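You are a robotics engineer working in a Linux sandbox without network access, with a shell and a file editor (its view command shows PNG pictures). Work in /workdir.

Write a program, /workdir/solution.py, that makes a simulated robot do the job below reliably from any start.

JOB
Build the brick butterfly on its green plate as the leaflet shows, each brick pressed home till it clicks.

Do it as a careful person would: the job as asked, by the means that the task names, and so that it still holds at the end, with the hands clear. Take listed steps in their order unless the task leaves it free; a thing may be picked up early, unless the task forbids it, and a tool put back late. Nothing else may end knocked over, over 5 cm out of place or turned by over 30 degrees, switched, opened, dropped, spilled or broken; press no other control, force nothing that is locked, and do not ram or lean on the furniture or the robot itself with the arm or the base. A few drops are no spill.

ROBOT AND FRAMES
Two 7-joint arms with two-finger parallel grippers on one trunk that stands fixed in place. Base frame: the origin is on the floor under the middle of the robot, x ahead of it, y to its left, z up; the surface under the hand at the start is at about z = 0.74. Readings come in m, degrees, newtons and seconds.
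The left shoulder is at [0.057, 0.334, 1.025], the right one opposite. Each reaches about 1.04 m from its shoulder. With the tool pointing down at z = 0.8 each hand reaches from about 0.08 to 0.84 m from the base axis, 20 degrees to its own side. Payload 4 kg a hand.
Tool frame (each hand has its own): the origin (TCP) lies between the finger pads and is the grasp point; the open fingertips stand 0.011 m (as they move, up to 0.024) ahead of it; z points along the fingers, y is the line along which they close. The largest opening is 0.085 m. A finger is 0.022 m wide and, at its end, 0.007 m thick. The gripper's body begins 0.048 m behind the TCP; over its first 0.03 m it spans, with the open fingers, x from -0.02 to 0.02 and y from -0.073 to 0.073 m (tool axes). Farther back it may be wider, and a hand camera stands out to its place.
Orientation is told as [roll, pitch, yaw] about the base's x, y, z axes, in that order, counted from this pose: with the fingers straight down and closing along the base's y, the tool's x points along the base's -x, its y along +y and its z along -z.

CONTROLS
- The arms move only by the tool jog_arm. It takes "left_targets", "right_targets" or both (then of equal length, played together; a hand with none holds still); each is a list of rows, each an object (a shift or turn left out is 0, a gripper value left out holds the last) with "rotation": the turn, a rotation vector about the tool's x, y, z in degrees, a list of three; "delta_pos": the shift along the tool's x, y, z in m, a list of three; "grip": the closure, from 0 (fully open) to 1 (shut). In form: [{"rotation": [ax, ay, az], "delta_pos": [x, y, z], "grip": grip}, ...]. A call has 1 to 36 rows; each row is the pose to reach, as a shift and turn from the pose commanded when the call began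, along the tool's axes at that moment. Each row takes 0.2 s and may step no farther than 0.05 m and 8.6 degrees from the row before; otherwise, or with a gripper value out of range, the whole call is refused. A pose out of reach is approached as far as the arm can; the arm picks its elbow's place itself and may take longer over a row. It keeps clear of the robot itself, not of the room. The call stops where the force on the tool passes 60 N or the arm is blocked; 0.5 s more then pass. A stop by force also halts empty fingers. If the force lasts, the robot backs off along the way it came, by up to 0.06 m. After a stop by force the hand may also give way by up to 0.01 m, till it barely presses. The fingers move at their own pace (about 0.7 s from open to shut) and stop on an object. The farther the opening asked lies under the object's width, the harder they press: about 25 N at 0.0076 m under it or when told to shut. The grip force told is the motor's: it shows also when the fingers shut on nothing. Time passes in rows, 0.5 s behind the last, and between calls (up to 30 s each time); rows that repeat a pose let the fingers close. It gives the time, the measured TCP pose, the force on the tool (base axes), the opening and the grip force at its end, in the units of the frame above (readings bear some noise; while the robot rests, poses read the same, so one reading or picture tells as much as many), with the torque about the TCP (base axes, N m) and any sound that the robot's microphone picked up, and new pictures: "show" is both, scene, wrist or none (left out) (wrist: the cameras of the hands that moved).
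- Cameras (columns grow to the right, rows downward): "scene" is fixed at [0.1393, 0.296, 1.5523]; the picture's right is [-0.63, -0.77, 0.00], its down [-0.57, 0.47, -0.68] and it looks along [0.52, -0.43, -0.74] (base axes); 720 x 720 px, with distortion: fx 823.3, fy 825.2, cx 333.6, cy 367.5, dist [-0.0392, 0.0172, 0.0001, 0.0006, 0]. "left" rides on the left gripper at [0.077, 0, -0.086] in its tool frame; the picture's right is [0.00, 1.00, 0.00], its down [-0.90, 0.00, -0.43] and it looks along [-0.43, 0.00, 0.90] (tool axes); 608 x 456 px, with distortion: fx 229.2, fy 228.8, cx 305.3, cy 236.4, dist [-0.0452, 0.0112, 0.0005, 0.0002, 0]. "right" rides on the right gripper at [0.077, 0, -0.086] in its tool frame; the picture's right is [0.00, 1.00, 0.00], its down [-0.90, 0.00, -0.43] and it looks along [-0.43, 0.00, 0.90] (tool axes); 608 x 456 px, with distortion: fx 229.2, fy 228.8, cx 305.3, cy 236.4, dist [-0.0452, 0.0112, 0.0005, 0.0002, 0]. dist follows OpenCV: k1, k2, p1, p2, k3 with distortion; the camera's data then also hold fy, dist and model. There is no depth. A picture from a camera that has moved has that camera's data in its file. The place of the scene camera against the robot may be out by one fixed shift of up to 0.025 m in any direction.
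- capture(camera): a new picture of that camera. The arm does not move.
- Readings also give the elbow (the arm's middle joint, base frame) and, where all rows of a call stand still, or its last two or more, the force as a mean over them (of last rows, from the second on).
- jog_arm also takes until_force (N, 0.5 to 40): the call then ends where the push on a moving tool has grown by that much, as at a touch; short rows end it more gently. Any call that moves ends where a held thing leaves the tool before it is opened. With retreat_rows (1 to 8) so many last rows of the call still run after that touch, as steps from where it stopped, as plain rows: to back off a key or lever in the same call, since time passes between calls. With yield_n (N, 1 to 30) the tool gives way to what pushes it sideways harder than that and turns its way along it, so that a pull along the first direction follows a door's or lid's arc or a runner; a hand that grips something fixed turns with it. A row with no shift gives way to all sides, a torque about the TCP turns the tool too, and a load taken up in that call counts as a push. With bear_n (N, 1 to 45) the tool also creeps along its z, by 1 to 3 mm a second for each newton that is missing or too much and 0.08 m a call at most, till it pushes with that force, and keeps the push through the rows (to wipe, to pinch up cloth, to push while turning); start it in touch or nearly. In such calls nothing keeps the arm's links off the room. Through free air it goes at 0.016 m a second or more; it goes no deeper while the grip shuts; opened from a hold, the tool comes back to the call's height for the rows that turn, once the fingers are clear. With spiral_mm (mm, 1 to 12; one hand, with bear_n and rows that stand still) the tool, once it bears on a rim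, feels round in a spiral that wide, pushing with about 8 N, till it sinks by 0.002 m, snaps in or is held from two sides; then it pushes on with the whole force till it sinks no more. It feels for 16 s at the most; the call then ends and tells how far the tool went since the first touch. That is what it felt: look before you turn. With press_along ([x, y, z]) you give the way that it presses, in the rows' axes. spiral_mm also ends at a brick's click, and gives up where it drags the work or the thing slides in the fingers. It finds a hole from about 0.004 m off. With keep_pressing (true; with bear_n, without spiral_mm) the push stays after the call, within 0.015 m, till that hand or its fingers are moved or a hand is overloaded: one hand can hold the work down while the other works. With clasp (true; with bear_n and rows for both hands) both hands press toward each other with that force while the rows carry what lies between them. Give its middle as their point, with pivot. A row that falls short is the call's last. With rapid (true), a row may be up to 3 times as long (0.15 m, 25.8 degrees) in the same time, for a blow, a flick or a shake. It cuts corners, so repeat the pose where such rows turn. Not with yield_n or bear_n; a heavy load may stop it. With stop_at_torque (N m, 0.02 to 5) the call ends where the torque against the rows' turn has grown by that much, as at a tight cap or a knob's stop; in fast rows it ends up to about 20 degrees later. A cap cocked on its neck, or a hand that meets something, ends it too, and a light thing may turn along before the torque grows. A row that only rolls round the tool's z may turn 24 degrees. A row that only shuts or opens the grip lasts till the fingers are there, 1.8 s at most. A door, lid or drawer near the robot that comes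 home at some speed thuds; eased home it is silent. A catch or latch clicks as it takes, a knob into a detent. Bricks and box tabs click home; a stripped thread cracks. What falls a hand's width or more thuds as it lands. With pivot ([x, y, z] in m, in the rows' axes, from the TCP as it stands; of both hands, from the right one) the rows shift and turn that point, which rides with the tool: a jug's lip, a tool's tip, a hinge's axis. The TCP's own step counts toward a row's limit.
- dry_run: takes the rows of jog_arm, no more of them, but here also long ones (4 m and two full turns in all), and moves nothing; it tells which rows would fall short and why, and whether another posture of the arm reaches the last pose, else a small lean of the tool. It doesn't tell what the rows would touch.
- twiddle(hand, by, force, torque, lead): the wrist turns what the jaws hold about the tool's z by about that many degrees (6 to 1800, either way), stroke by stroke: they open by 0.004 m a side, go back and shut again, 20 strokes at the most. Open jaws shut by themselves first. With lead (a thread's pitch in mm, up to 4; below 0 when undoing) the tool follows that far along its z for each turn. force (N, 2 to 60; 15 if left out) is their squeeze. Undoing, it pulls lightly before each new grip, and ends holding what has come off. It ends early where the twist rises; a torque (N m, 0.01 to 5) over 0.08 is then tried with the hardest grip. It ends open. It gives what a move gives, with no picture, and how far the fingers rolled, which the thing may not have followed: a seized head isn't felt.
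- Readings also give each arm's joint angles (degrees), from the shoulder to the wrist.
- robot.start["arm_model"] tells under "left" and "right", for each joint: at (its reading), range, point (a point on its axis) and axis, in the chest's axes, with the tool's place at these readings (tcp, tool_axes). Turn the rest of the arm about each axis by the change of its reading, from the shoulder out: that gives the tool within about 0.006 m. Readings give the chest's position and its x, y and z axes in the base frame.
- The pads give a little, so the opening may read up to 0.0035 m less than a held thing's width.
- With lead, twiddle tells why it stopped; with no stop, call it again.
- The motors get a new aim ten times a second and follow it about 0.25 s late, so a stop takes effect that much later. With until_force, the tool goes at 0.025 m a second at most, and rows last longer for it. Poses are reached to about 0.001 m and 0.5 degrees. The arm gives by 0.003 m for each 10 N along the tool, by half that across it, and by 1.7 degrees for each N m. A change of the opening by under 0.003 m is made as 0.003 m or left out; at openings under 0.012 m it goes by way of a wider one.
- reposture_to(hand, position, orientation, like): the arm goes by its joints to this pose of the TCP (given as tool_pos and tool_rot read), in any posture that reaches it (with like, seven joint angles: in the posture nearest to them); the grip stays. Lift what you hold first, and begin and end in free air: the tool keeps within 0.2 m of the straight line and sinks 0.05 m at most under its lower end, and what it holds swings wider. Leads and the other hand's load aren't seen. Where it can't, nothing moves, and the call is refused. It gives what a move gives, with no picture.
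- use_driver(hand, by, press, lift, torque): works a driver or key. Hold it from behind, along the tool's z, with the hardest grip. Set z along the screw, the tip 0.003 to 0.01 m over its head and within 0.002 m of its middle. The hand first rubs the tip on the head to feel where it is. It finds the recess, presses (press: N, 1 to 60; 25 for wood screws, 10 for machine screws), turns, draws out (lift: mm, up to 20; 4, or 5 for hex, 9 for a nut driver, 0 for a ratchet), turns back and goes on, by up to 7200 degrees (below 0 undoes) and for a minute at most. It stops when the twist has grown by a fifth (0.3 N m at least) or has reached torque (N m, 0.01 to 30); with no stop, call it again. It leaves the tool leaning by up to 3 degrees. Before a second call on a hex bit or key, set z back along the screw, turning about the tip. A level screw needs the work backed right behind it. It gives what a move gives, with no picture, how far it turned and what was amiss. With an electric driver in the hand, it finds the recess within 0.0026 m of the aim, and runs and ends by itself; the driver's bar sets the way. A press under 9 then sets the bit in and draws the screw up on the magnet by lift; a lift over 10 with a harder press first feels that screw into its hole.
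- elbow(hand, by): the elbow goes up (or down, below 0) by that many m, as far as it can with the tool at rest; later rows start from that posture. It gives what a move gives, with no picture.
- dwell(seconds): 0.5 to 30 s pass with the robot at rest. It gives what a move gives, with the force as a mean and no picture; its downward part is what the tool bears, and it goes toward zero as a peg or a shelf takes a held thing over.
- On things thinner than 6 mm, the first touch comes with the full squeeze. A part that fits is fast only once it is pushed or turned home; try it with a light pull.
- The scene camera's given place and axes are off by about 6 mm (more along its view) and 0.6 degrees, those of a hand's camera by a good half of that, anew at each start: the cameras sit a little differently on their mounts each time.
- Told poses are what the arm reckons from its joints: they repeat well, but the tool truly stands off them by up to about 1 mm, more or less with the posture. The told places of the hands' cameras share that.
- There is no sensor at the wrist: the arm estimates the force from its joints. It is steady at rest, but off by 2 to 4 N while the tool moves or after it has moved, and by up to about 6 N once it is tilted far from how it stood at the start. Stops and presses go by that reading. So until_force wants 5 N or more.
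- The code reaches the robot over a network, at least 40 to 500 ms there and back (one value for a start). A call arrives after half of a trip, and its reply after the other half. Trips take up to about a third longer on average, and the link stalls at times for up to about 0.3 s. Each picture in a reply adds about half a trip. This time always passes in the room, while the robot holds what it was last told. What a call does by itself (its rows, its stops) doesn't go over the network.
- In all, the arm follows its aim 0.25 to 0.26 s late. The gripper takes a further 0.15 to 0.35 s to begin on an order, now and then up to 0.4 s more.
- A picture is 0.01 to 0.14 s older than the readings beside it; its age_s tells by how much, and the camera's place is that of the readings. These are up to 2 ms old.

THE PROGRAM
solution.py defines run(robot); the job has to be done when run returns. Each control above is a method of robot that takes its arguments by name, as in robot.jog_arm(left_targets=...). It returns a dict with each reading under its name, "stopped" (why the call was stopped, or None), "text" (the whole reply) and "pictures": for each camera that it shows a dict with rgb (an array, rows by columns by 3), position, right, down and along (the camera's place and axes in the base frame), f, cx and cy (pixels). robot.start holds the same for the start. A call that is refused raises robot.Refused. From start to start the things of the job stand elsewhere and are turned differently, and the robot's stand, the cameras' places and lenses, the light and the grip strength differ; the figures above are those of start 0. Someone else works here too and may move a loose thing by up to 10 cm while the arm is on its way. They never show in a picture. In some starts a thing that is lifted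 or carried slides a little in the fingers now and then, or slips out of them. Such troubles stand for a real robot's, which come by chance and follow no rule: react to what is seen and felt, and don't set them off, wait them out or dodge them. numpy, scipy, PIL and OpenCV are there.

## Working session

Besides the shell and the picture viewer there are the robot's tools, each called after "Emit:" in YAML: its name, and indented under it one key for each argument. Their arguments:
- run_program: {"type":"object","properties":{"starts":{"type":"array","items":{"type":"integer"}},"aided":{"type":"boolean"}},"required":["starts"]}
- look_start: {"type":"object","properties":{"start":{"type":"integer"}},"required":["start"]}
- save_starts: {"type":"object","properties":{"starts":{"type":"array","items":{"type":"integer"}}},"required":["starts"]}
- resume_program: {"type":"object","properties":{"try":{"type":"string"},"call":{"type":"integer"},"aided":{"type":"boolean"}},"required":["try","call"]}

Start 0 reads:
time: 0.0
left_tool_pos: [0.4653, 0.2799, 1.0208]
left_tool_rot: [0.1, 0.0, 0.0]
left_ft_force: [0.0, 0.0, 0.0]
left_ft_torque: [0.0, 0.0, 0.0]
left_width: 0.0852
left_finger_force: 0.2
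left_joint angles: [-38.6, 31.8, -72.5, 91.9, 30.8, 79.3, 142.5]
left_elbow: [0.223, 0.4722, 1.3861]
right_tool_pos: [0.5238, -0.1425, 1.0241]
right_tool_rot: [-0.1, 0.0, -0.1]
right_ft_force: [0.0, 0.0, 0.0]
right_ft_torque: [0.0, 0.0, 0.0]
right_width: 0.0852
right_finger_force: 0.0
right_joint angles: [1.1, 31.8, -36.7, 73.7, 18.7, 80.4, 143.3]
right_elbow: [0.2792, -0.333, 1.384]
chest position: [0.0, 0.0, 1.0247]
chest axes: [[1.0, -0.0004, 0.0], [0.0004, 1.0, 0.0], [0.0, 0.0, 1.0]]
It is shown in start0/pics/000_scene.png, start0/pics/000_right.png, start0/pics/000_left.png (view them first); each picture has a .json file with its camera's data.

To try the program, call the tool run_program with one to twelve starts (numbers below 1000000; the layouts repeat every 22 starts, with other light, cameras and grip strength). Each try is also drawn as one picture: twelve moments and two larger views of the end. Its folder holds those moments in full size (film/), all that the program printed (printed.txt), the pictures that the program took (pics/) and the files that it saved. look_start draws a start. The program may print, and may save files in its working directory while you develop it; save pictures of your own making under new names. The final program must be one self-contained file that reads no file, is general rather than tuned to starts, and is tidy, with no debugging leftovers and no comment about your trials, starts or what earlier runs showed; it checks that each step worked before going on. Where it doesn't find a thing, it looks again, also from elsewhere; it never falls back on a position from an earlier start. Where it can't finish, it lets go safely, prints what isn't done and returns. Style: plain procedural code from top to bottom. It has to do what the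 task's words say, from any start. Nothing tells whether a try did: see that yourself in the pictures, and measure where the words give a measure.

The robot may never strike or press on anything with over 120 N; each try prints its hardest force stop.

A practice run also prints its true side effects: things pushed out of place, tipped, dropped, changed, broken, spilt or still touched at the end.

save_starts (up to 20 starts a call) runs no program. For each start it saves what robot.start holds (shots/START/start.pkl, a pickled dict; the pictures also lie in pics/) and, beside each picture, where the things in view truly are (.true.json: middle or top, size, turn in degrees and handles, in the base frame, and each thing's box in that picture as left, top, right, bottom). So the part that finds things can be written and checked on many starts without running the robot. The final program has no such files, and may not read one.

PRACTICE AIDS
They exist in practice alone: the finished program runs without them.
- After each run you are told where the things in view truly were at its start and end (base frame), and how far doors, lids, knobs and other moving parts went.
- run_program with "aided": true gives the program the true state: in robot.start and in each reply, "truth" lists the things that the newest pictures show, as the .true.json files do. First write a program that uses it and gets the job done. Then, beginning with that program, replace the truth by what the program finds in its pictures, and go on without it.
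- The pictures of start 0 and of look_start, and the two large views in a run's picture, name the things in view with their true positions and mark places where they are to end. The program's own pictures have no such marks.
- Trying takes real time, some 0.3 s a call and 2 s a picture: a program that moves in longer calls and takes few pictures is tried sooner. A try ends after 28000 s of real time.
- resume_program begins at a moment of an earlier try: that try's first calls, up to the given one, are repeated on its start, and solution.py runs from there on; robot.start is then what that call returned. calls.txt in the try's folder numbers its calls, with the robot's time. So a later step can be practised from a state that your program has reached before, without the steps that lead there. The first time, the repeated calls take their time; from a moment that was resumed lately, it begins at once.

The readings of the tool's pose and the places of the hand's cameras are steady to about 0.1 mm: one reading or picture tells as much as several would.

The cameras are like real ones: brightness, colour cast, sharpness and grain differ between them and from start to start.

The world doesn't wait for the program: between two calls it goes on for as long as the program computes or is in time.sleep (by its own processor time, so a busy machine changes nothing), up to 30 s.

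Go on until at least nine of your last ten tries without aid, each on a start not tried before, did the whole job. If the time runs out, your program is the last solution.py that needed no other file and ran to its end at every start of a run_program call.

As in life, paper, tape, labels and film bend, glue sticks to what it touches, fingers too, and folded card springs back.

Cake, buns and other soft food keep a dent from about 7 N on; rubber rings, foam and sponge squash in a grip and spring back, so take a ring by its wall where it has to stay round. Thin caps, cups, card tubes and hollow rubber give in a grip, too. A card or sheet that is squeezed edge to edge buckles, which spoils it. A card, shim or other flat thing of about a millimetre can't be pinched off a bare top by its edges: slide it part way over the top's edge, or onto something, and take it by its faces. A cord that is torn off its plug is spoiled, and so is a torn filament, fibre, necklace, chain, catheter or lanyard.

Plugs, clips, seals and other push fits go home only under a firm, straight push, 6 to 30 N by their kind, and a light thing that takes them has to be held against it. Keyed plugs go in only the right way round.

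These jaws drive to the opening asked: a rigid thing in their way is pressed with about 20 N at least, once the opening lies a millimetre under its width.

```bash
cd /workdir; ls -laR . | head -50; cat start0/pics/*.json; nproc; free -g; python3 -c "import cv2, numpy, scipy; print(cv2.__version__, numpy.__version__, scipy.__version__)"; python3 --version
```

```text
.:
total 16
drwxr-xr-x  4 agent agent 4096 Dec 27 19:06 .
drwxr-xr-x 22 root  root  4096 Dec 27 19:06 ..
drwxr-xr-x  2 agent agent 4096 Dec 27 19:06 pics
drwxr-xr-x  3 agent agent 4096 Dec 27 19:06 start0

./pics:
total 8
drwxr-xr-x 2 agent agent 4096 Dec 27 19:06 .
drwxr-xr-x 4 agent agent 4096 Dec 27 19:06 ..

./start0:
total 12
drwxr-xr-x 3 agent agent 4096 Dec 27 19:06 .
drwxr-xr-x 4 agent agent 4096 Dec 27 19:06 ..
drwxr-xr-x 2 agent agent 4096 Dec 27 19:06 pics

./start0/pics:
total 1532
drwxr-xr-x 2 agent agent   4096 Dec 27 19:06 .
drwxr-xr-x 3 agent agent   4096 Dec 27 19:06 ..
-rw-r--r-- 1 agent agent    274 Jan  1  1970 000_left.json
-rw-r--r-- 1 agent agent 333783 Jan  1  1970 000_left.png
-rw-r--r-- 1 agent agent    274 Jan  1  1970 000_right.json
-rw-r--r-- 1 agent agent 445518 Jan  1  1970 000_right.png
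-rw-r--r-- 1 agent agent    276 Jan  1  1970 000_scene.json
-rw-r--r-- 1 agent agent 762791 Jan  1  1970 000_scene.png
{"position": [0.3889, 0.2792, 1.1069], "right": [-0.0001, 1.0, 0.0012], "down": [0.9026, -0.0004, 0.4306], "along": [0.4306, 0.0011, -0.9026], "f": 229.2, "cx": 305.3, "cy": 236.4, "fy": 228.8, "dist": [-0.0452, 0.0112, 0.0005, 0.0002, 0], "model": "radial", "age_s": 0.041}{"position": [0.447, -0.1422, 1.1108], "right": [0.0004, 1.0, -0.0014], "down": [0.9025, 0.0003, 0.4307], "along": [0.4307, -0.0015, -0.9025], "f": 229.2, "cx": 305.3, "cy": 236.4, "fy": 228.8, "dist": [-0.0452, 0.0112, 0.0005, 0.0002, 0], "model": "radial", "age_s": 0.036}{"position": [0.1393, 0.296, 1.5523], "right": [-0.6343, -0.7731, 0.0], "down": [-0.5688, 0.4667, -0.6773], "along": [0.5236, -0.4296, -0.7358], "f": 823.3, "cx": 333.6, "cy": 367.5, "fy": 825.2, "dist": [-0.0392, 0.0172, 0.0001, 0.0006, 0], "model": "radial", "age_s": 0.032}2
               total        used        free      shared  buff/cache   available
Mem:               3           0           3           0           0           3
Swap:              0           0           0
4.12.0 2.3.5 1.16.1
Python 3.13.15
```

View /workdir/start0/pics/000_scene.png

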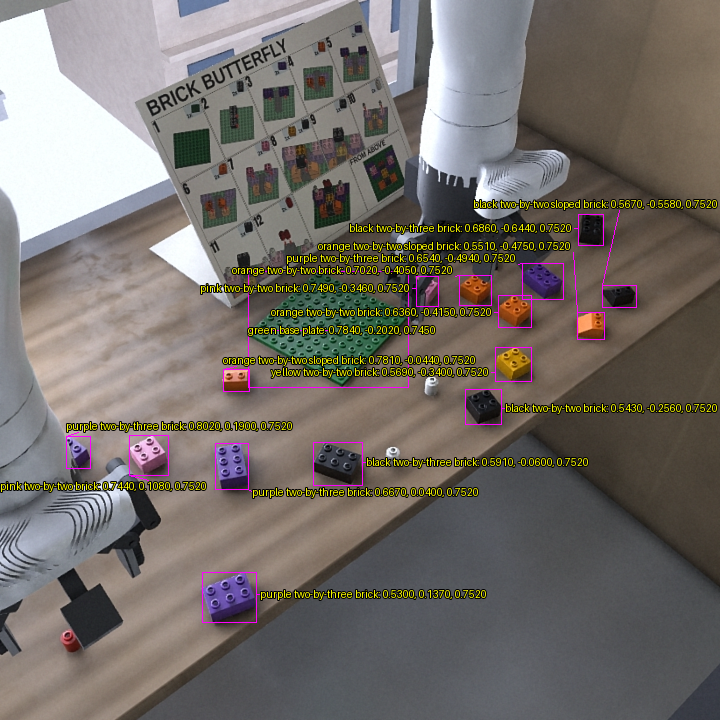

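View /workdir/start0/pics/000_right.png

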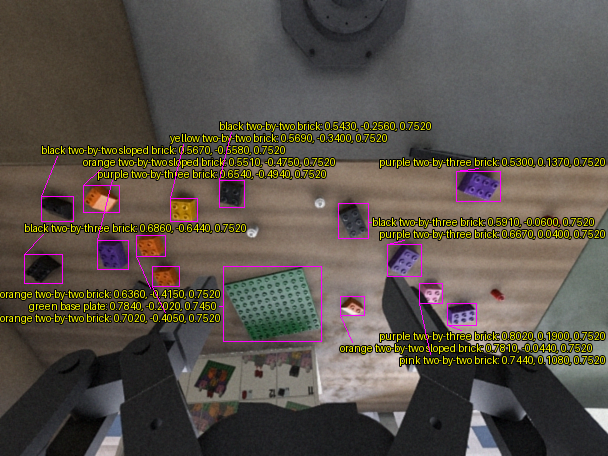

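View /workdir/start0/pics/000_left.png

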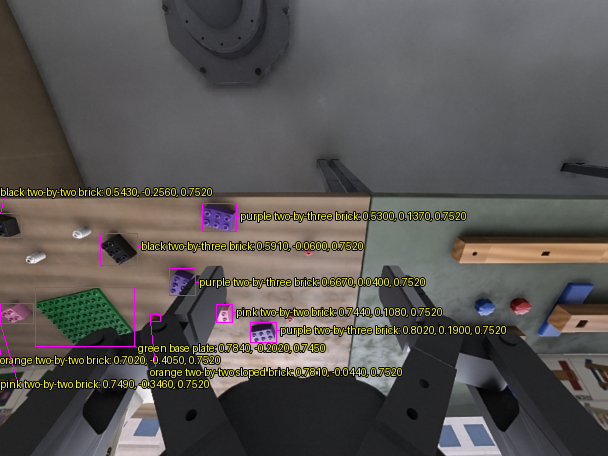

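Emit:
save_starts:
  starts: [0,1,2,3,4,5,6,7,8,9,10,11,12,13,14,15,16,17,18,19]

```text
shots/0: start.pkl, pics/000_scene.true.json, pics/000_right.true.json, pics/000_left.true.json
shots/1: start.pkl, pics/000_scene.true.json, pics/000_right.true.json, pics/000_left.true.json
shots/2: start.pkl, pics/000_scene.true.json, pics/000_right.true.json, pics/000_left.true.json
shots/3: start.pkl, pics/000_scene.true.json, pics/000_right.true.json, pics/000_left.true.json
shots/4: start.pkl, pics/000_scene.true.json, pics/000_right.true.json, pics/000_left.true.json
shots/5: start.pkl, pics/000_scene.true.json, pics/000_right.true.json, pics/000_left.true.json
shots/6: start.pkl, pics/000_scene.true.json, pics/000_right.true.json, pics/000_left.true.json
shots/7: start.pkl, pics/000_scene.true.json, pics/000_right.true.json, pics/000_left.true.json
shots/8: start.pkl, pics/000_scene.true.json, pics/000_right.true.json, pics/000_left.true.json
shots/9: start.pkl, pics/000_scene.true.json, pics/000_right.true.json, pics/000_left.true.json
shots/10: start.pkl, pics/000_scene.true.json, pics/000_right.true.json, pics/000_left.true.json
shots/11: start.pkl, pics/000_scene.true.json, pics/000_right.true.json, pics/000_left.true.json
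shots/12: start.pkl, pics/000_scene.true.json, pics/000_right.true.json, pics/000_left.true.json
shots/13: start.pkl, pics/000_scene.true.json, pics/000_right.true.json, pics/000_left.true.json
shots/14: start.pkl, pics/000_scene.true.json, pics/000_right.true.json, pics/000_left.true.json
shots/15: start.pkl, pics/000_scene.true.json, pics/000_right.true.json, pics/000_left.true.json
shots/16: start.pkl, pics/000_scene.true.json, pics/000_right.true.json, pics/000_left.true.json
shots/17: start.pkl, pics/000_scene.true.json, pics/000_right.true.json, pics/000_left.true.json
shots/18: start.pkl, pics/000_scene.true.json, pics/000_right.true.json, pics/000_left.true.json
shots/19: start.pkl, pics/000_scene.true.json, pics/000_right.true.json, pics/000_left.true.json
```

```bash
cd /workdir; ls -la shots/0 shots/0/pics; cat shots/0/pics/000_scene.true.json; python3 -c "
import pickle
s=pickle.load(open('shots/0/start.pkl','rb'))
for k,v in s.items():
    if k=='pictures':
        for c,p in v.items(): print(c,{kk:(vv if kk!='rgb' else vv.shape) for kk,vv in p.items()})
    else: print(k,':',v)
"
```

```text
shots/0:
total 3164
drwxr-xr-x  3 agent agent    4096 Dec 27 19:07 .
drwxr-xr-x 22 agent agent    4096 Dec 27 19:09 ..
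drwxr-xr-x  2 agent agent    4096 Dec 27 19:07 pics
-rw-r--r--  1 agent agent 3223629 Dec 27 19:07 start.pkl

shots/0/pics:
total 1528
drwxr-xr-x 2 agent agent   4096 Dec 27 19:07 .
drwxr-xr-x 3 agent agent   4096 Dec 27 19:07 ..
-rw-r--r-- 1 agent agent    274 Jan  1  1970 000_left.json
-rw-r--r-- 1 agent agent 324418 Jan  1  1970 000_left.png
-rw-r--r-- 1 agent agent   2810 Jan  1  1970 000_left.true.json
-rw-r--r-- 1 agent agent    274 Jan  1  1970 000_right.json
-rw-r--r-- 1 agent agent 438808 Jan  1  1970 000_right.png
-rw-r--r-- 1 agent agent   2955 Jan  1  1970 000_right.true.json
-rw-r--r-- 1 agent agent    276 Jan  1  1970 000_scene.json
-rw-r--r-- 1 agent agent 759989 Jan  1  1970 000_scene.png
-rw-r--r-- 1 agent agent   2988 Jan  1  1970 000_scene.true.json
{"time_s": 0.0, "things": [{"name": "green base plate", "centre": [0.784, -0.202, 0.745], "size": [0.16, 0.16, 0.011], "yaw": -165.0, "tilt": 0, "foot_top_z": [0.74, 0.751], "box": [248, 271, 408, 387]}, {"name": "black two-by-three brick", "centre": [0.591, -0.06, 0.752], "size": [0.048, 0.032, 0.023], "yaw": 28.0, "tilt": 0, "foot_top_z": [0.74, 0.763], "box": [313, 442, 362, 485]}, {"name": "black two-by-three brick", "centre": [0.686, -0.644, 0.752], "size": [0.048, 0.032, 0.023], "yaw": 127.0, "tilt": 0, "foot_top_z": [0.74, 0.763], "box": [578, 214, 603, 245]}, {"name": "purple two-by-three brick", "centre": [0.667, 0.04, 0.752], "size": [0.048, 0.032, 0.023], "yaw": -27.0, "tilt": 0, "foot_top_z": [0.74, 0.763], "box": [215, 443, 248, 489]}, {"name": "purple two-by-three brick", "centre": [0.802, 0.19, 0.752], "size": [0.048, 0.032, 0.023], "yaw": -77.0, "tilt": 0, "foot_top_z": [0.74, 0.763], "box": [66, 436, 90, 468]}, {"name": "orange two-by-two brick", "centre": [0.636, -0.415, 0.752], "size": [0.032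, 0.032, 0.023], "yaw": 95.0, "tilt": 0, "foot_top_z": [0.74, 0.763], "box": [498, 295, 531, 327]}, {"name": "orange two-by-two brick", "centre": [0.702, -0.405, 0.752], "size": [0.032, 0.032, 0.023], "yaw": -82.0, "tilt": 0, "foot_top_z": [0.74, 0.763], "box": [459, 275, 491, 305]}, {"name": "purple two-by-three brick", "centre": [0.654, -0.494, 0.752], "size": [0.048, 0.032, 0.023], "yaw": -5.0, "tilt": 0, "foot_top_z": [0.74, 0.763], "box": [522, 263, 563, 299]}, {"name": "purple two-by-three brick", "centre": [0.53, 0.137, 0.752], "size": [0.048, 0.032, 0.023], "yaw": 74.0, "tilt": 0, "foot_top_z": [0.74, 0.763], "box": [202, 572, 256, 622]}, {"name": "orange two-by-two sloped brick", "centre": [0.551, -0.475, 0.752], "size": [0.032, 0.032, 0.023], "yaw": 41.0, "tilt": 0, "foot_top_z": [0.74, 0.763], "box": [577, 312, 604, 339]}, {"name": "orange two-by-two sloped brick", "centre": [0.781, -0.044, 0.752], "size": [0.032, 0.032, 0.023], "yaw": -37.0, "tilt": 0, "foot_top_z": [0.74, 0.763], "box": [223, 369, 249, 391]}, {"name": "pink two-by-two brick", "centre": [0.749, -0.346, 0.752], "size": [0.032, 0.032, 0.023], "yaw": 111.0, "tilt": 0, "foot_top_z": [0.74, 0.763], "box": [416, 276, 438, 306]}, {"name": "pink two-by-two brick", "centre": [0.744, 0.108, 0.752], "size": [0.032, 0.032, 0.023], "yaw": 88.0, "tilt": 0, "foot_top_z": [0.74, 0.763], "box": [129, 435, 168, 475]}, {"name": "black two-by-two sloped brick", "centre": [0.567, -0.558, 0.752], "size": [0.032, 0.032, 0.023], "yaw": -23.0, "tilt": 0, "foot_top_z": [0.74, 0.763], "box": [602, 285, 636, 307]}, {"name": "yellow two-by-two brick", "centre": [0.569, -0.34, 0.752], "size": [0.032, 0.032, 0.023], "yaw": 174.0, "tilt": 0, "foot_top_z": [0.74, 0.763], "box": [495, 347, 531, 381]}, {"name": "black two-by-two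 brick", "centre": [0.543, -0.256, 0.752], "size": [0.032, 0.032, 0.023], "yaw": -104.0, "tilt": 0, "foot_top_z": [0.74, 0.763], "box": [465, 389, 501, 424]}]}stopped : None
text : time: 0.0
left_tool_pos: [0.4653, 0.2799, 1.0208]
left_tool_rot: [0.1, 0.0, 0.0]
left_ft_force: [0.0, 0.0, 0.0]
left_ft_torque: [0.0, 0.0, 0.0]
left_width: 0.0852
left_finger_force: 0.2
left_joint angles: [-38.6, 31.8, -72.5, 91.9, 30.8, 79.3, 142.5]
left_elbow: [0.223, 0.4722, 1.3861]
right_tool_pos: [0.5238, -0.1425, 1.0241]
right_tool_rot: [-0.1, 0.0, -0.1]
right_ft_force: [0.0, 0.0, 0.0]
right_ft_torque: [0.0, 0.0, 0.0]
right_width: 0.0852
right_finger_force: 0.0
right_joint angles: [1.1, 31.8, -36.7, 73.7, 18.7, 80.4, 143.3]
right_elbow: [0.2792, -0.333, 1.384]
chest position: [0.0, 0.0, 1.0247]
chest axes: [[1.0, -0.0004, 0.0], [0.0004, 1.0, 0.0], [0.0, 0.0, 1.0]]
time : 0.0
left_tool_pos : [0.4653, 0.2799, 1.0208]
left_tool_rot : [0.1, 0.0, 0.0]
left_ft_force : [0.0, 0.0, 0.0]
left_ft_torque : [0.0, 0.0, 0.0]
left_width : 0.0852
left_finger_force : 0.2
left_joint angles : [-38.6, 31.8, -72.5, 91.9, 30.8, 79.3, 142.5]
left_elbow : [0.223, 0.4722, 1.3861]
right_tool_pos : [0.5238, -0.1425, 1.0241]
right_tool_rot : [-0.1, 0.0, -0.1]
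right_ft_force : [0.0, 0.0, 0.0]
right_ft_torque : [0.0, 0.0, 0.0]
right_width : 0.0852
right_finger_force : 0.0
right_joint angles : [1.1, 31.8, -36.7, 73.7, 18.7, 80.4, 143.3]
right_elbow : [0.2792, -0.333, 1.384]
chest position : [0.0, 0.0, 1.0247]
chest axes : [[1.0, -0.0004, 0.0], [0.0004, 1.0, 0.0], [0.0, 0.0, 1.0]]
scene {'position': array([0.1393, 0.296 , 1.5523]), 'right': array([-0.6343, -0.7731,  0.    ]), 'down': array([-0.5688,  0.4667, -0.6773]), 'along': array([ 0.5236, -0.4296, -0.7358]), 'f': 823.3, 'cx': 333.6, 'cy': 367.5, 'fy': 825.2, 'dist': array([-0.0392,  0.0172,  0.0001,  0.0006,  0.    ]), 'model': 'radial', 'age_s': 0.032, 'rgb': (720, 720, 3)}
right {'position': array([ 0.447 , -0.1422,  1.1108]), 'right': array([ 4.0e-04,  1.0e+00, -1.4e-03]), 'down': array([9.025e-01, 3.000e-04, 4.307e-01]), 'along': array([ 0.4307, -0.0015, -0.9025]), 'f': 229.2, 'cx': 305.3, 'cy': 236.4, 'fy': 228.8, 'dist': array([-0.0452,  0.0112,  0.0005,  0.0002,  0.    ]), 'model': 'radial', 'age_s': 0.036, 'rgb': (456, 608, 3)}
left {'position': array([0.3889, 0.2792, 1.1069]), 'right': array([-1.0e-04,  1.0e+00,  1.2e-03]), 'down': array([ 9.026e-01, -4.000e-04,  4.306e-01]), 'along': array([ 0.4306,  0.0011, -0.9026]), 'f': 229.2, 'cx': 305.3, 'cy': 236.4, 'fy': 228.8, 'dist': array([-0.0452,  0.0112,  0.0005,  0.0002,  0.    ]), 'model': 'radial', 'age_s': 0.041, 'rgb': (456, 608, 3)}
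arm_model : {'left': {'at': [-38.56, 31.77, -72.53, 91.92, 30.8, 79.28, 142.54], 'range': [[-175.0, 175.0], [-126.0, 126.0], [-175.0, 175.0], [2.0, 145.0], [-175.0, 175.0], [-117.0, 117.0], [-175.0, 175.0]], 'point': [[0.06, 0.33, -0.1284], [0.0567, 0.3342, 0.0], [0.1393, 0.4082, 0.1789], [0.223, 0.4726, 0.3609], [0.3828, 0.3433, 0.3252], [0.4653, 0.2799, 0.3055], [0.4652, 0.28, 0.138]], 'axis': [[0.0, 0.0, -1.0], [-0.6234, 0.7819, 0.0], [0.4117, 0.3282, 0.8502], [0.4469, 0.7403, -0.5022], [0.78, -0.5974, -0.1866], [0.6082, 0.7938, 0.001], [0.0002, 0.0011, -1.0]], 'slides': [False, False, False, False, False, False, False], 'tcp': [0.4652, 0.2801, -0.004], 'tool_axes': [[-1.0, 0.0001, -0.0002], [0.0001, 1.0, 0.0011], [0.0002, 0.0011, -1.0]]}, 'right': {'at': [1.11, 31.83, -36.69, 73.68, 18.72, 80.41, 143.28], 'range': [[-175.0, 175.0], [-126.0, 126.0], [-175.0, 175.0], [2.0, 145.0], [-175.0, 175.0], [-117.0, 117.0], [-175.0, 175.0]], 'point': [[0.06, -0.33, -0.1284], [0.0601, -0.3354, 0.0], [0.1712, -0.3396, 0.1787], [0.2788, -0.3324, 0.3595], [0.4403, -0.2046, 0.3266], [0.5239, -0.1421, 0.3089], [0.5239, -0.1422, 0.1415]], 'axis': [[0.0, 0.0, 1.0], [-0.0193, 0.9998, 0.0], [-0.5274, -0.0102, -0.8496], [-0.523, 0.7919, 0.3152], [-0.7908, -0.5888, 0.1672], [-0.5974, 0.802, -0.0013], [-0.0003, 0.0014, 1.0]], 'slides': [False, False, False, False, False, False, False], 'tcp': [0.524, -0.1424, -0.0006], 'tool_axes': [[-1.0, 0.0006, -0.0003], [0.0006, 1.0, -0.0014], [0.0003, -0.0014, -1.0]]}}
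```

Emit:
save_starts:
  starts: [20,21,22,23]

```text
shots/20: start.pkl, pics/000_scene.true.json, pics/000_right.true.json, pics/000_left.true.json
shots/21: start.pkl, pics/000_scene.true.json, pics/000_right.true.json, pics/000_left.true.json
shots/22: start.pkl, pics/000_scene.true.json, pics/000_right.true.json, pics/000_left.true.json
shots/23: start.pkl, pics/000_scene.true.json, pics/000_right.true.json, pics/000_left.true.json
```

```bash
cd /workdir; mkdir -p v; python3 -c "
import cv2, numpy as np
for k in range(4):
    ims=[cv2.imread(f'shots/{i}/pics/000_scene.png') for i in range(k*6,k*6+6)]
    print([i.shape for i in ims])
    ims=[cv2.resize(i,(660,660),interpolation=cv2.INTER_AREA) for i in ims]
    cv2.imwrite(f'v/m{k}.png',np.vstack([np.hstack(ims[:3]),np.hstack(ims[3:])]))
im=cv2.imread('shots/0/pics/000_scene.png')
cv2.imwrite('v/leaf0.png',cv2.resize(im[0:320,120:440],None,fx=4,fy=4,interpolation=cv2.INTER_CUBIC))
"
```

```text
[(720, 720, 3), (720, 720, 3), (720, 720, 3), (720, 720, 3), (720, 720, 3), (720, 720, 3)]
[(720, 720, 3), (720, 720, 3), (720, 720, 3), (720, 720, 3), (720, 720, 3), (720, 720, 3)]
[(720, 720, 3), (720, 720, 3), (720, 720, 3), (720, 720, 3), (720, 720, 3), (720, 720, 3)]
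[(720, 720, 3), (720, 720, 3), (720, 720, 3), (720, 720, 3), (720, 720, 3), (720, 720, 3)]
```

View /workdir/v/leaf0.png

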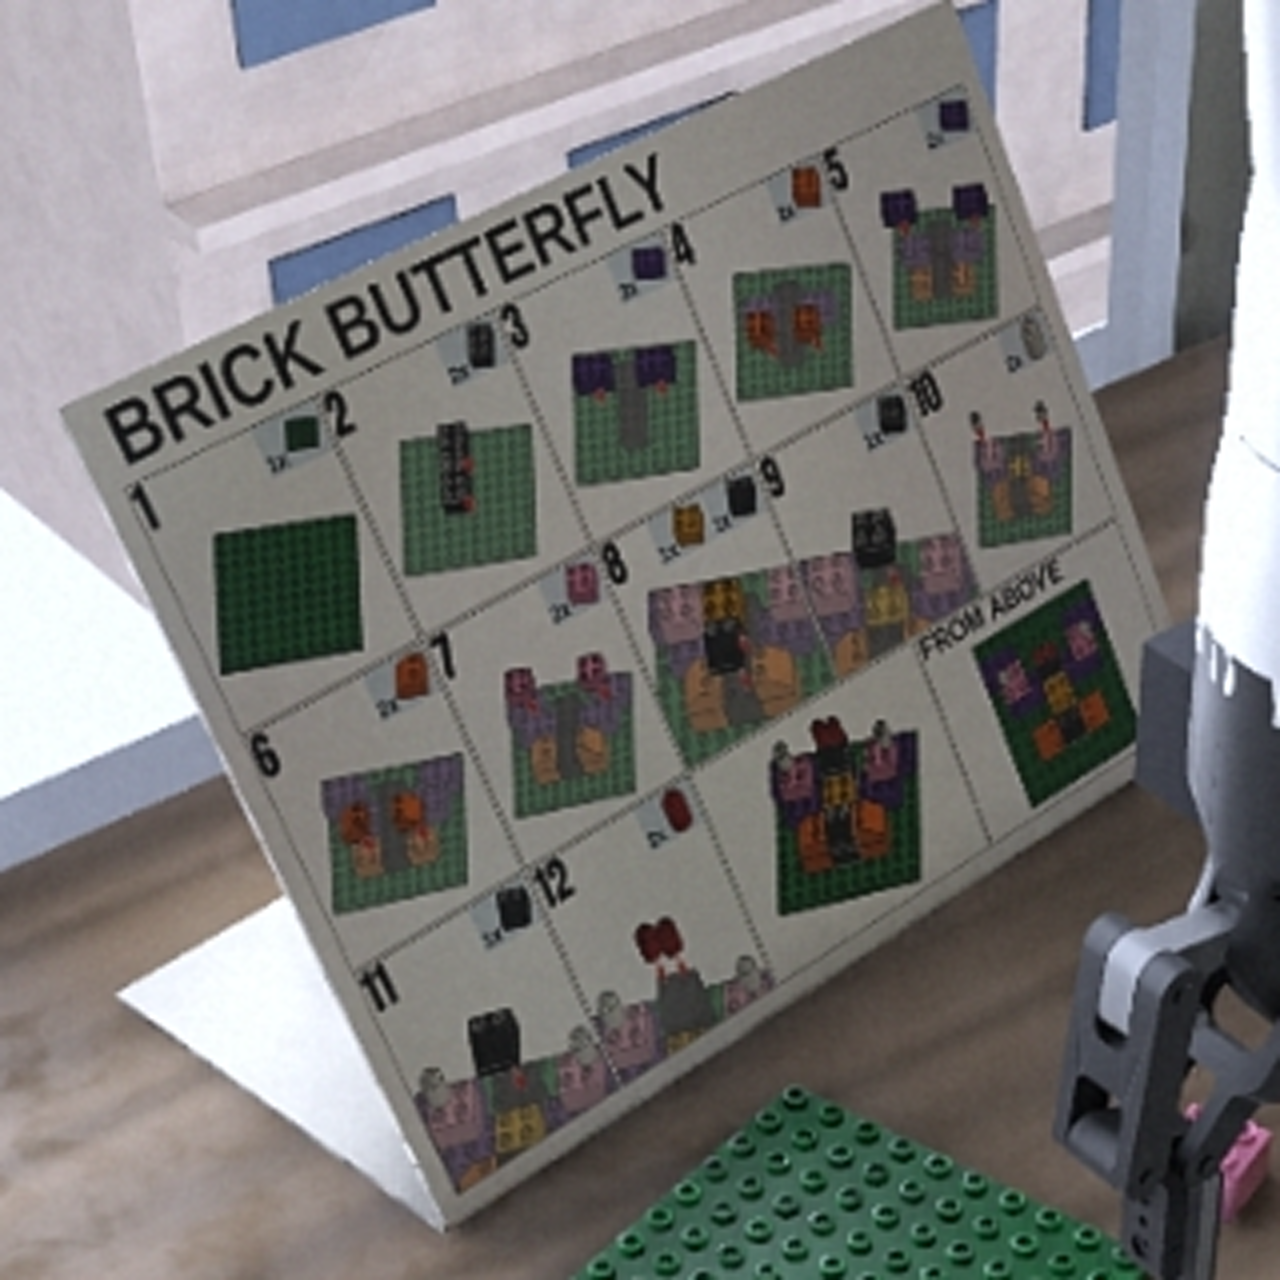

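View /workdir/v/m0.png

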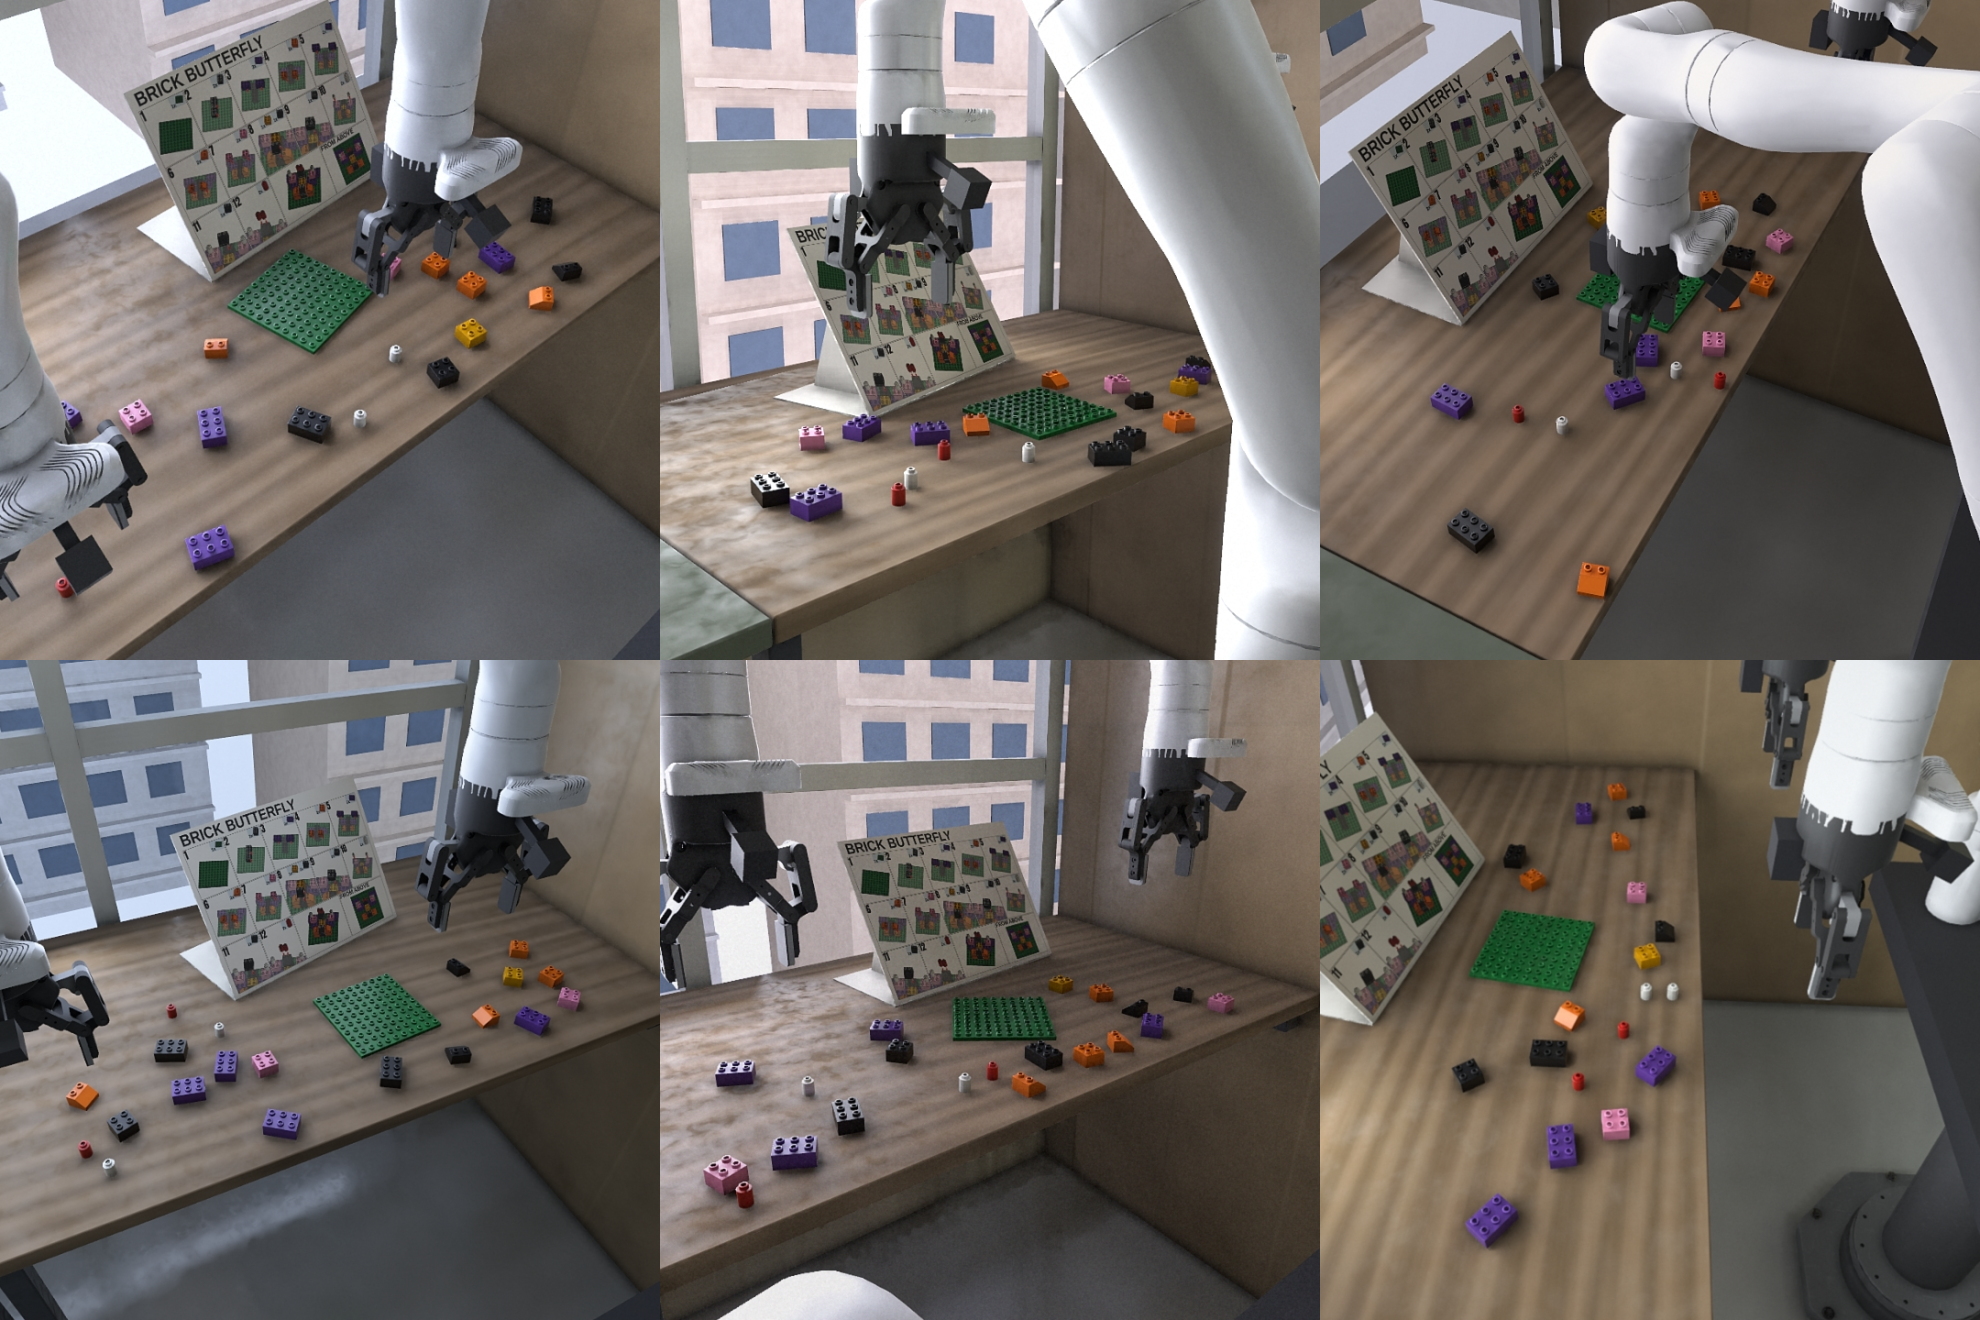

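View /workdir/v/m1.png

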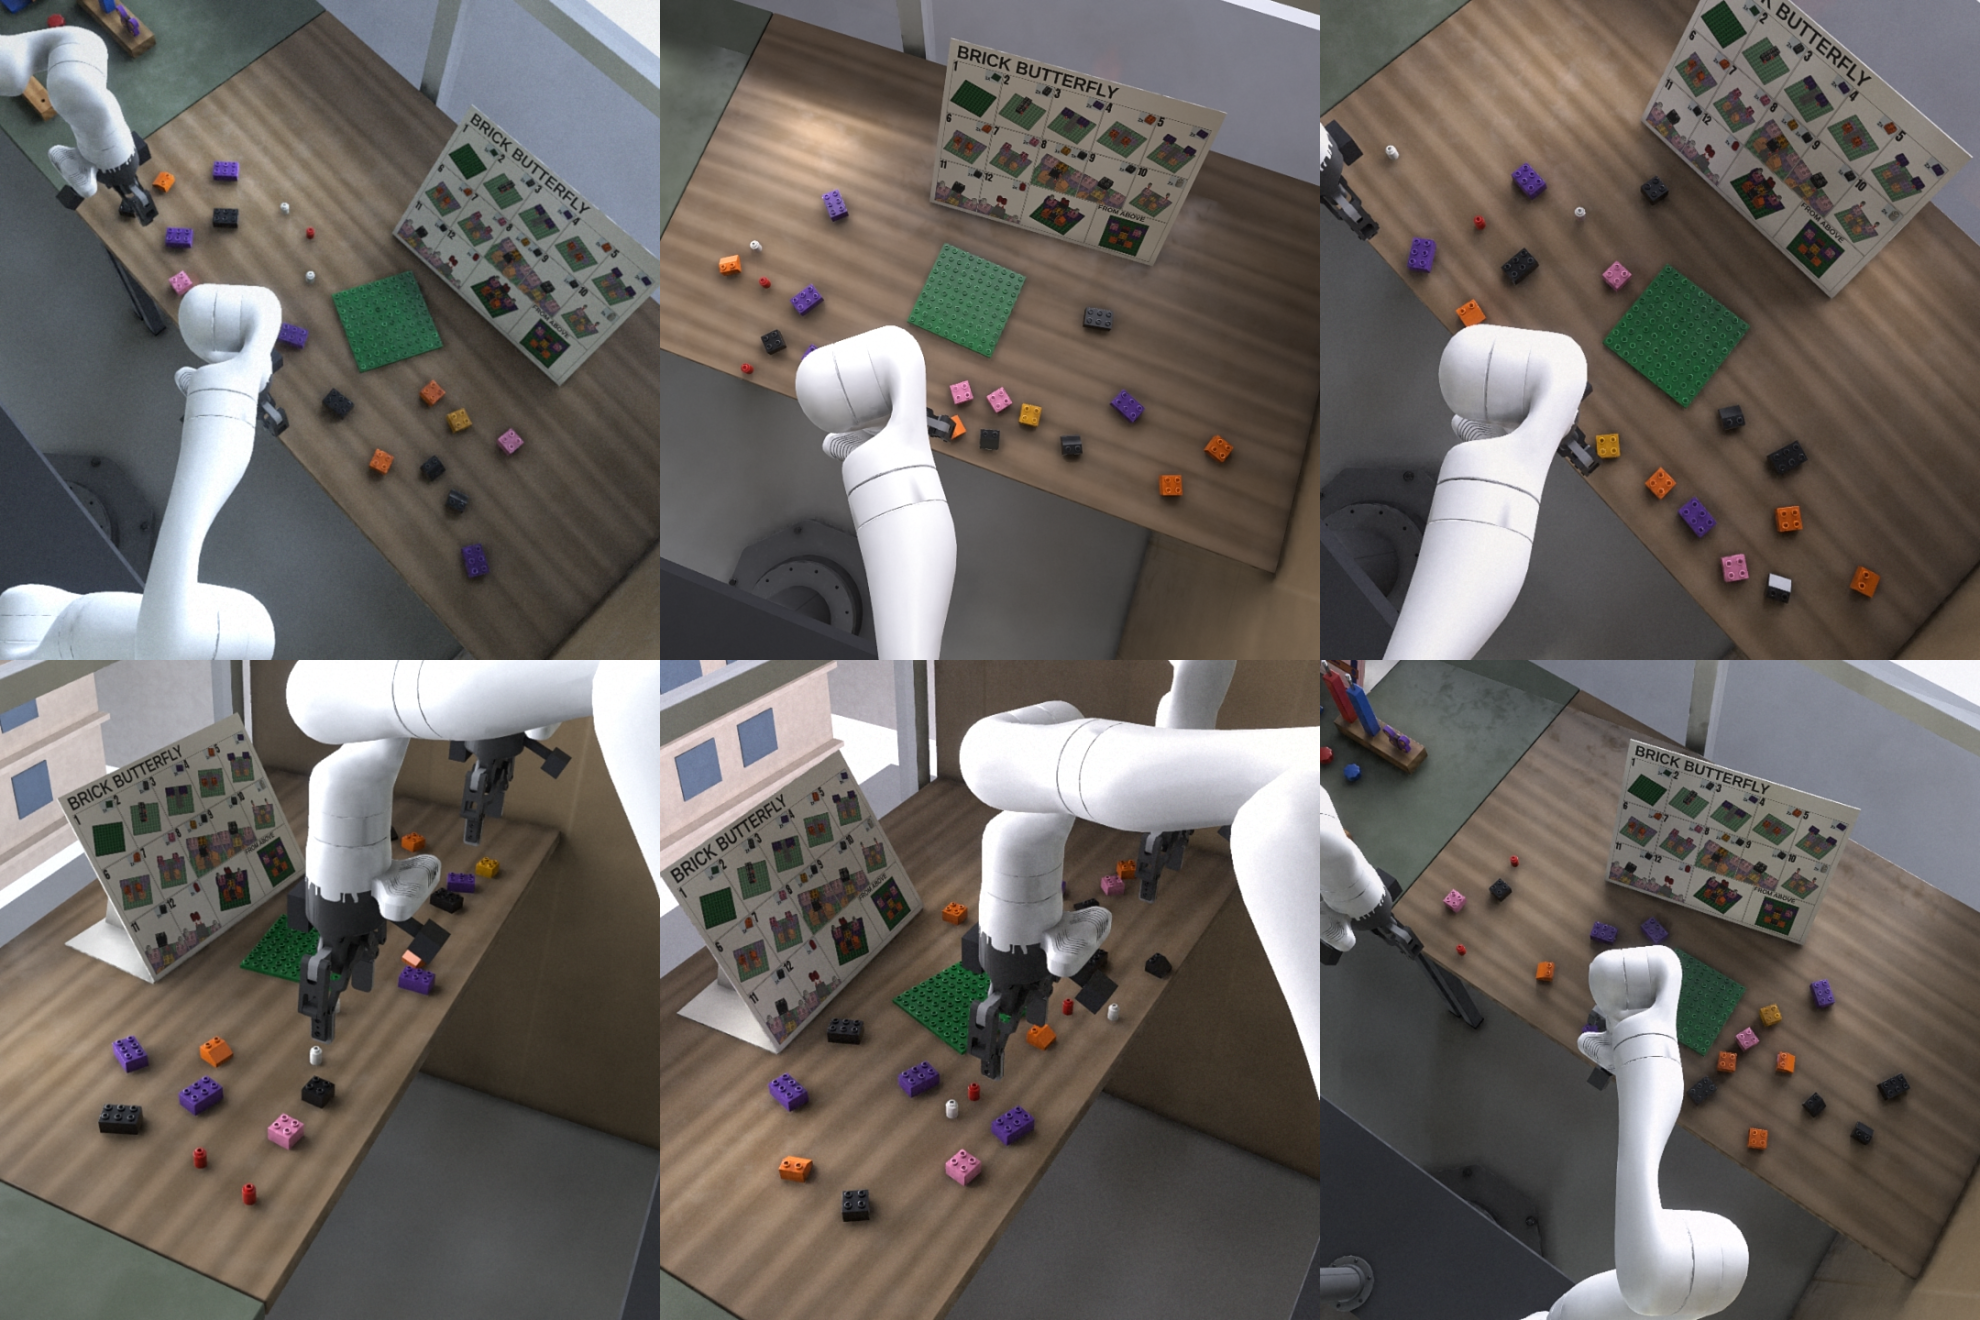

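```bash
cd /workdir; python3 -c "
import json,pickle,numpy as np
for i in range(24):
    th={}
    for c in ['scene','left','right']:
        for t in json.load(open(f'shots/{i}/pics/000_{c}.true.json'))['things']:
            th[(t['name'],tuple(t['centre']))]=t
    s=pickle.load(open(f'shots/{i}/start.pkl','rb'))
    P=np.array([t['centre'] for t in th.values() if 'brick' in t['name']])
    pl=[t for t in th.values() if 'plate' in t['name']]
    print(i,len(th),[(t['centre'],t['yaw']) for t in pl],P.min(0),P.max(0),s['left_tool_pos'],s['right_tool_pos'],s['chest position'],s['pictures']['right']['f'],s['pictures']['left']['f'])
    if i in(1,2,3,11): print(sorted(set((t['name'],tuple(t['size'])) for t in th.values())))
"
```

```text
0 16 [([0.784, -0.202, 0.745], -165.0)] [ 0.53  -0.644  0.752] [0.802 0.19  0.752] [0.4653, 0.2799, 1.0208] [0.5238, -0.1425, 1.0241] [0.0, 0.0, 1.0247] 229.2 229.2
1 16 [([0.711, -0.193, 0.745], 87.0)] [ 0.524 -0.584  0.752] [0.828 0.258 0.752] [0.4785, 0.2575, 1.0061] [0.4342, -0.1517, 1.0685] [0.0, -0.0001, 1.0248] 229.2 229.2
[('black two-by-three brick', (0.048, 0.032, 0.023)), ('black two-by-two brick', (0.032, 0.032, 0.023)), ('black two-by-two sloped brick', (0.032, 0.032, 0.023)), ('green base plate', (0.16, 0.16, 0.011)), ('orange two-by-two brick', (0.032, 0.032, 0.023)), ('orange two-by-two sloped brick', (0.032, 0.032, 0.023)), ('pink two-by-two brick', (0.032, 0.032, 0.023)), ('purple two-by-three brick', (0.048, 0.032, 0.023)), ('yellow two-by-two brick', (0.032, 0.032, 0.023))]
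2 16 [([0.702, -0.218, 0.745], 88.0)] [ 0.519 -0.503  0.752] [0.845 0.296 0.752] [0.5163, 0.1685, 1.0341] [0.4584, -0.2918, 1.0789] [-0.0002, 0.0001, 1.0248] 229.2 229.2
[('black two-by-three brick', (0.048, 0.032, 0.023)), ('black two-by-two brick', (0.032, 0.032, 0.023)), ('black two-by-two sloped brick', (0.032, 0.032, 0.023)), ('green base plate', (0.16, 0.16, 0.011)), ('orange two-by-two brick', (0.032, 0.032, 0.023)), ('orange two-by-two sloped brick', (0.032, 0.032, 0.023)), ('pink two-by-two brick', (0.032, 0.032, 0.023)), ('purple two-by-three brick', (0.048, 0.032, 0.023)), ('yellow two-by-two brick', (0.032, 0.032, 0.023))]
3 16 [([0.703, -0.27, 0.745], -86.0)] [ 0.542 -0.613  0.752] [0.751 0.221 0.752] [0.4944, 0.2257, 1.0213] [0.4841, -0.2464, 1.0723] [0.0, 0.0002, 1.0247] 229.2 229.2
[('black two-by-three brick', (0.048, 0.032, 0.023)), ('black two-by-two brick', (0.032, 0.032, 0.023)), ('black two-by-two sloped brick', (0.032, 0.032, 0.023)), ('green base plate', (0.16, 0.16, 0.011)), ('orange two-by-two brick', (0.032, 0.032, 0.023)), ('orange two-by-two sloped brick', (0.032, 0.032, 0.023)), ('pink two-by-two brick', (0.032, 0.032, 0.023)), ('purple two-by-three brick', (0.048, 0.032, 0.023)), ('yellow two-by-two brick', (0.032, 0.032, 0.023))]
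4 16 [([0.748, -0.302, 0.745], -35.0)] [ 0.547 -0.639  0.752] [0.801 0.203 0.752] [0.5103, 0.1873, 1.0031] [0.5093, -0.3655, 1.0168] [-0.0001, -0.0001, 1.0248] 229.2 229.2
5 16 [([0.759, -0.181, 0.745], 171.0)] [ 0.554 -0.673  0.752] [0.832 0.277 0.752] [0.43, 0.1633, 1.0615] [0.4352, -0.1494, 1.0836] [0.0001, 0.0, 1.0247] 229.2 229.2
6 16 [([0.787, -0.267, 0.745], -23.0)] [ 0.55  -0.673  0.752] [0.788 0.235 0.752] [0.5344, 0.0976, 0.9988] [0.4615, -0.2876, 1.025] [0.0, -0.0002, 1.0248] 229.2 229.2
7 16 [([0.761, -0.176, 0.745], 86.0)] [ 0.542 -0.661  0.752] [0.846 0.246 0.752] [0.4848, 0.245, 1.0109] [0.5156, -0.1721, 0.9984] [0.0, -0.0002, 1.0248] 229.2 229.2
8 16 [([0.743, -0.171, 0.745], 8.0)] [ 0.537 -0.61   0.752] [0.879 0.188 0.752] [0.5069, 0.1946, 0.9857] [0.5139, -0.1773, 0.9772] [0.0002, -0.0, 1.025] 229.2 229.2
9 16 [([0.747, -0.193, 0.745], 94.0)] [ 0.56  -0.605  0.752] [0.843 0.254 0.752] [0.4961, 0.2222, 1.0093] [0.4969, -0.22, 1.0123] [0.0001, 0.0001, 1.0248] 229.2 229.2
10 16 [([0.743, -0.084, 0.745], -106.0)] [ 0.522 -0.552  0.752] [0.877 0.311 0.752] [0.4985, 0.2137, 1.0185] [0.5043, -0.201, 0.9831] [-0.0, 0.0001, 1.0249] 229.2 229.2
11 16 [([0.703, -0.21, 0.745], 91.0)] [ 0.548 -0.614  0.752] [0.855 0.292 0.752] [0.4223, 0.1822, 1.0747] [0.5014, -0.21, 1.0013] [-0.0, -0.0, 1.0247] 229.2 229.2
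[('black two-by-three brick', (0.048, 0.032, 0.023)), ('black two-by-two brick', (0.032, 0.032, 0.023)), ('black two-by-two sloped brick', (0.032, 0.032, 0.023)), ('green base plate', (0.16, 0.16, 0.011)), ('orange two-by-two brick', (0.032, 0.032, 0.023)), ('orange two-by-two sloped brick', (0.032, 0.032, 0.023)), ('pink two-by-two brick', (0.032, 0.032, 0.023)), ('purple two-by-three brick', (0.048, 0.032, 0.023)), ('yellow two-by-two brick', (0.032, 0.032, 0.023))]
12 16 [([0.702, -0.341, 0.745], -168.0)] [ 0.536 -0.682  0.752] [0.893 0.067 0.752] [0.5269, 0.1318, 1.019] [0.4987, -0.3811, 1.0255] [0.0001, 0.0001, 1.0246] 229.2 229.2
13 16 [([0.716, -0.208, 0.745], 93.0)] [ 0.539 -0.668  0.752] [0.787 0.231 0.752] [0.49, 0.2339, 0.984] [0.4388, -0.1373, 1.0512] [-0.0002, -0.0001, 1.0245] 229.2 229.2
14 16 [([0.651, -0.212, 0.745], 33.0)] [ 0.516 -0.668  0.752] [0.873 0.257 0.752] [0.4268, 0.1717, 1.0695] [0.5007, -0.2095, 1.0206] [-0.0001, -0.0001, 1.025] 229.2 229.2
15 16 [([0.73, -0.143, 0.745], 120.0)] [ 0.546 -0.533  0.752] [0.8   0.265 0.752] [0.4378, 0.1428, 1.0599] [0.5207, -0.247, 0.9884] [-0.0, -0.0, 1.0248] 229.2 229.2
16 16 [([0.703, -0.26, 0.745], 91.0)] [ 0.536 -0.733  0.752] [0.792 0.11  0.752] [0.5092, 0.1897, 1.011] [0.5457, -0.309, 0.9939] [0.0001, 0.0001, 1.0248] 229.2 229.2
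17 16 [([0.711, -0.201, 0.745], 167.0)] [ 0.554 -0.678  0.752] [0.852 0.282 0.752] [0.4831, 0.2489, 1.058] [0.4279, -0.1687, 1.0765] [0.0001, -0.0001, 1.0249] 229.2 229.2
18 16 [([0.717, -0.187, 0.745], 91.0)] [ 0.538 -0.615  0.752] [0.781 0.217 0.752] [0.4867, 0.2415, 1.0015] [0.5, -0.2133, 0.9832] [-0.0, -0.0001, 1.0248] 229.2 229.2
19 16 [([0.703, -0.122, 0.745], -170.0)] [ 0.559 -0.614  0.752] [0.845 0.407 0.752] [0.4993, 0.3571, 1.0261] [0.4411, -0.1286, 1.0636] [0.0001, 0.0, 1.025] 229.2 229.2
20 16 [([0.782, -0.27, 0.745], -176.0)] [ 0.559 -0.77   0.752] [0.807 0.239 0.752] [0.4357, 0.147, 1.0799] [0.5392, -0.373, 1.0178] [0.0002, -0.0, 1.0247] 229.2 229.2
21 16 [([0.678, -0.14, 0.745], 57.0)] [ 0.527 -0.63   0.752] [0.868 0.301 0.752] [0.4659, 0.2804, 1.0382] [0.4293, -0.1657, 1.0699] [0.0, 0.0002, 1.0247] 229.2 229.2
22 16 [([0.784, -0.202, 0.745], -165.0)] [ 0.53  -0.644  0.752] [0.802 0.19  0.752] [0.4136, 0.2001, 1.079] [0.4881, -0.2385, 1.0347] [-0.0002, -0.0001, 1.0249] 229.2 229.2
23 16 [([0.711, -0.193, 0.745], 87.0)] [ 0.524 -0.584  0.752] [0.828 0.258 0.752] [0.4895, 0.2366, 1.0513] [0.4379, -0.1402, 1.0583] [0.0001, 0.0001, 1.0247] 229.2 229.2
```

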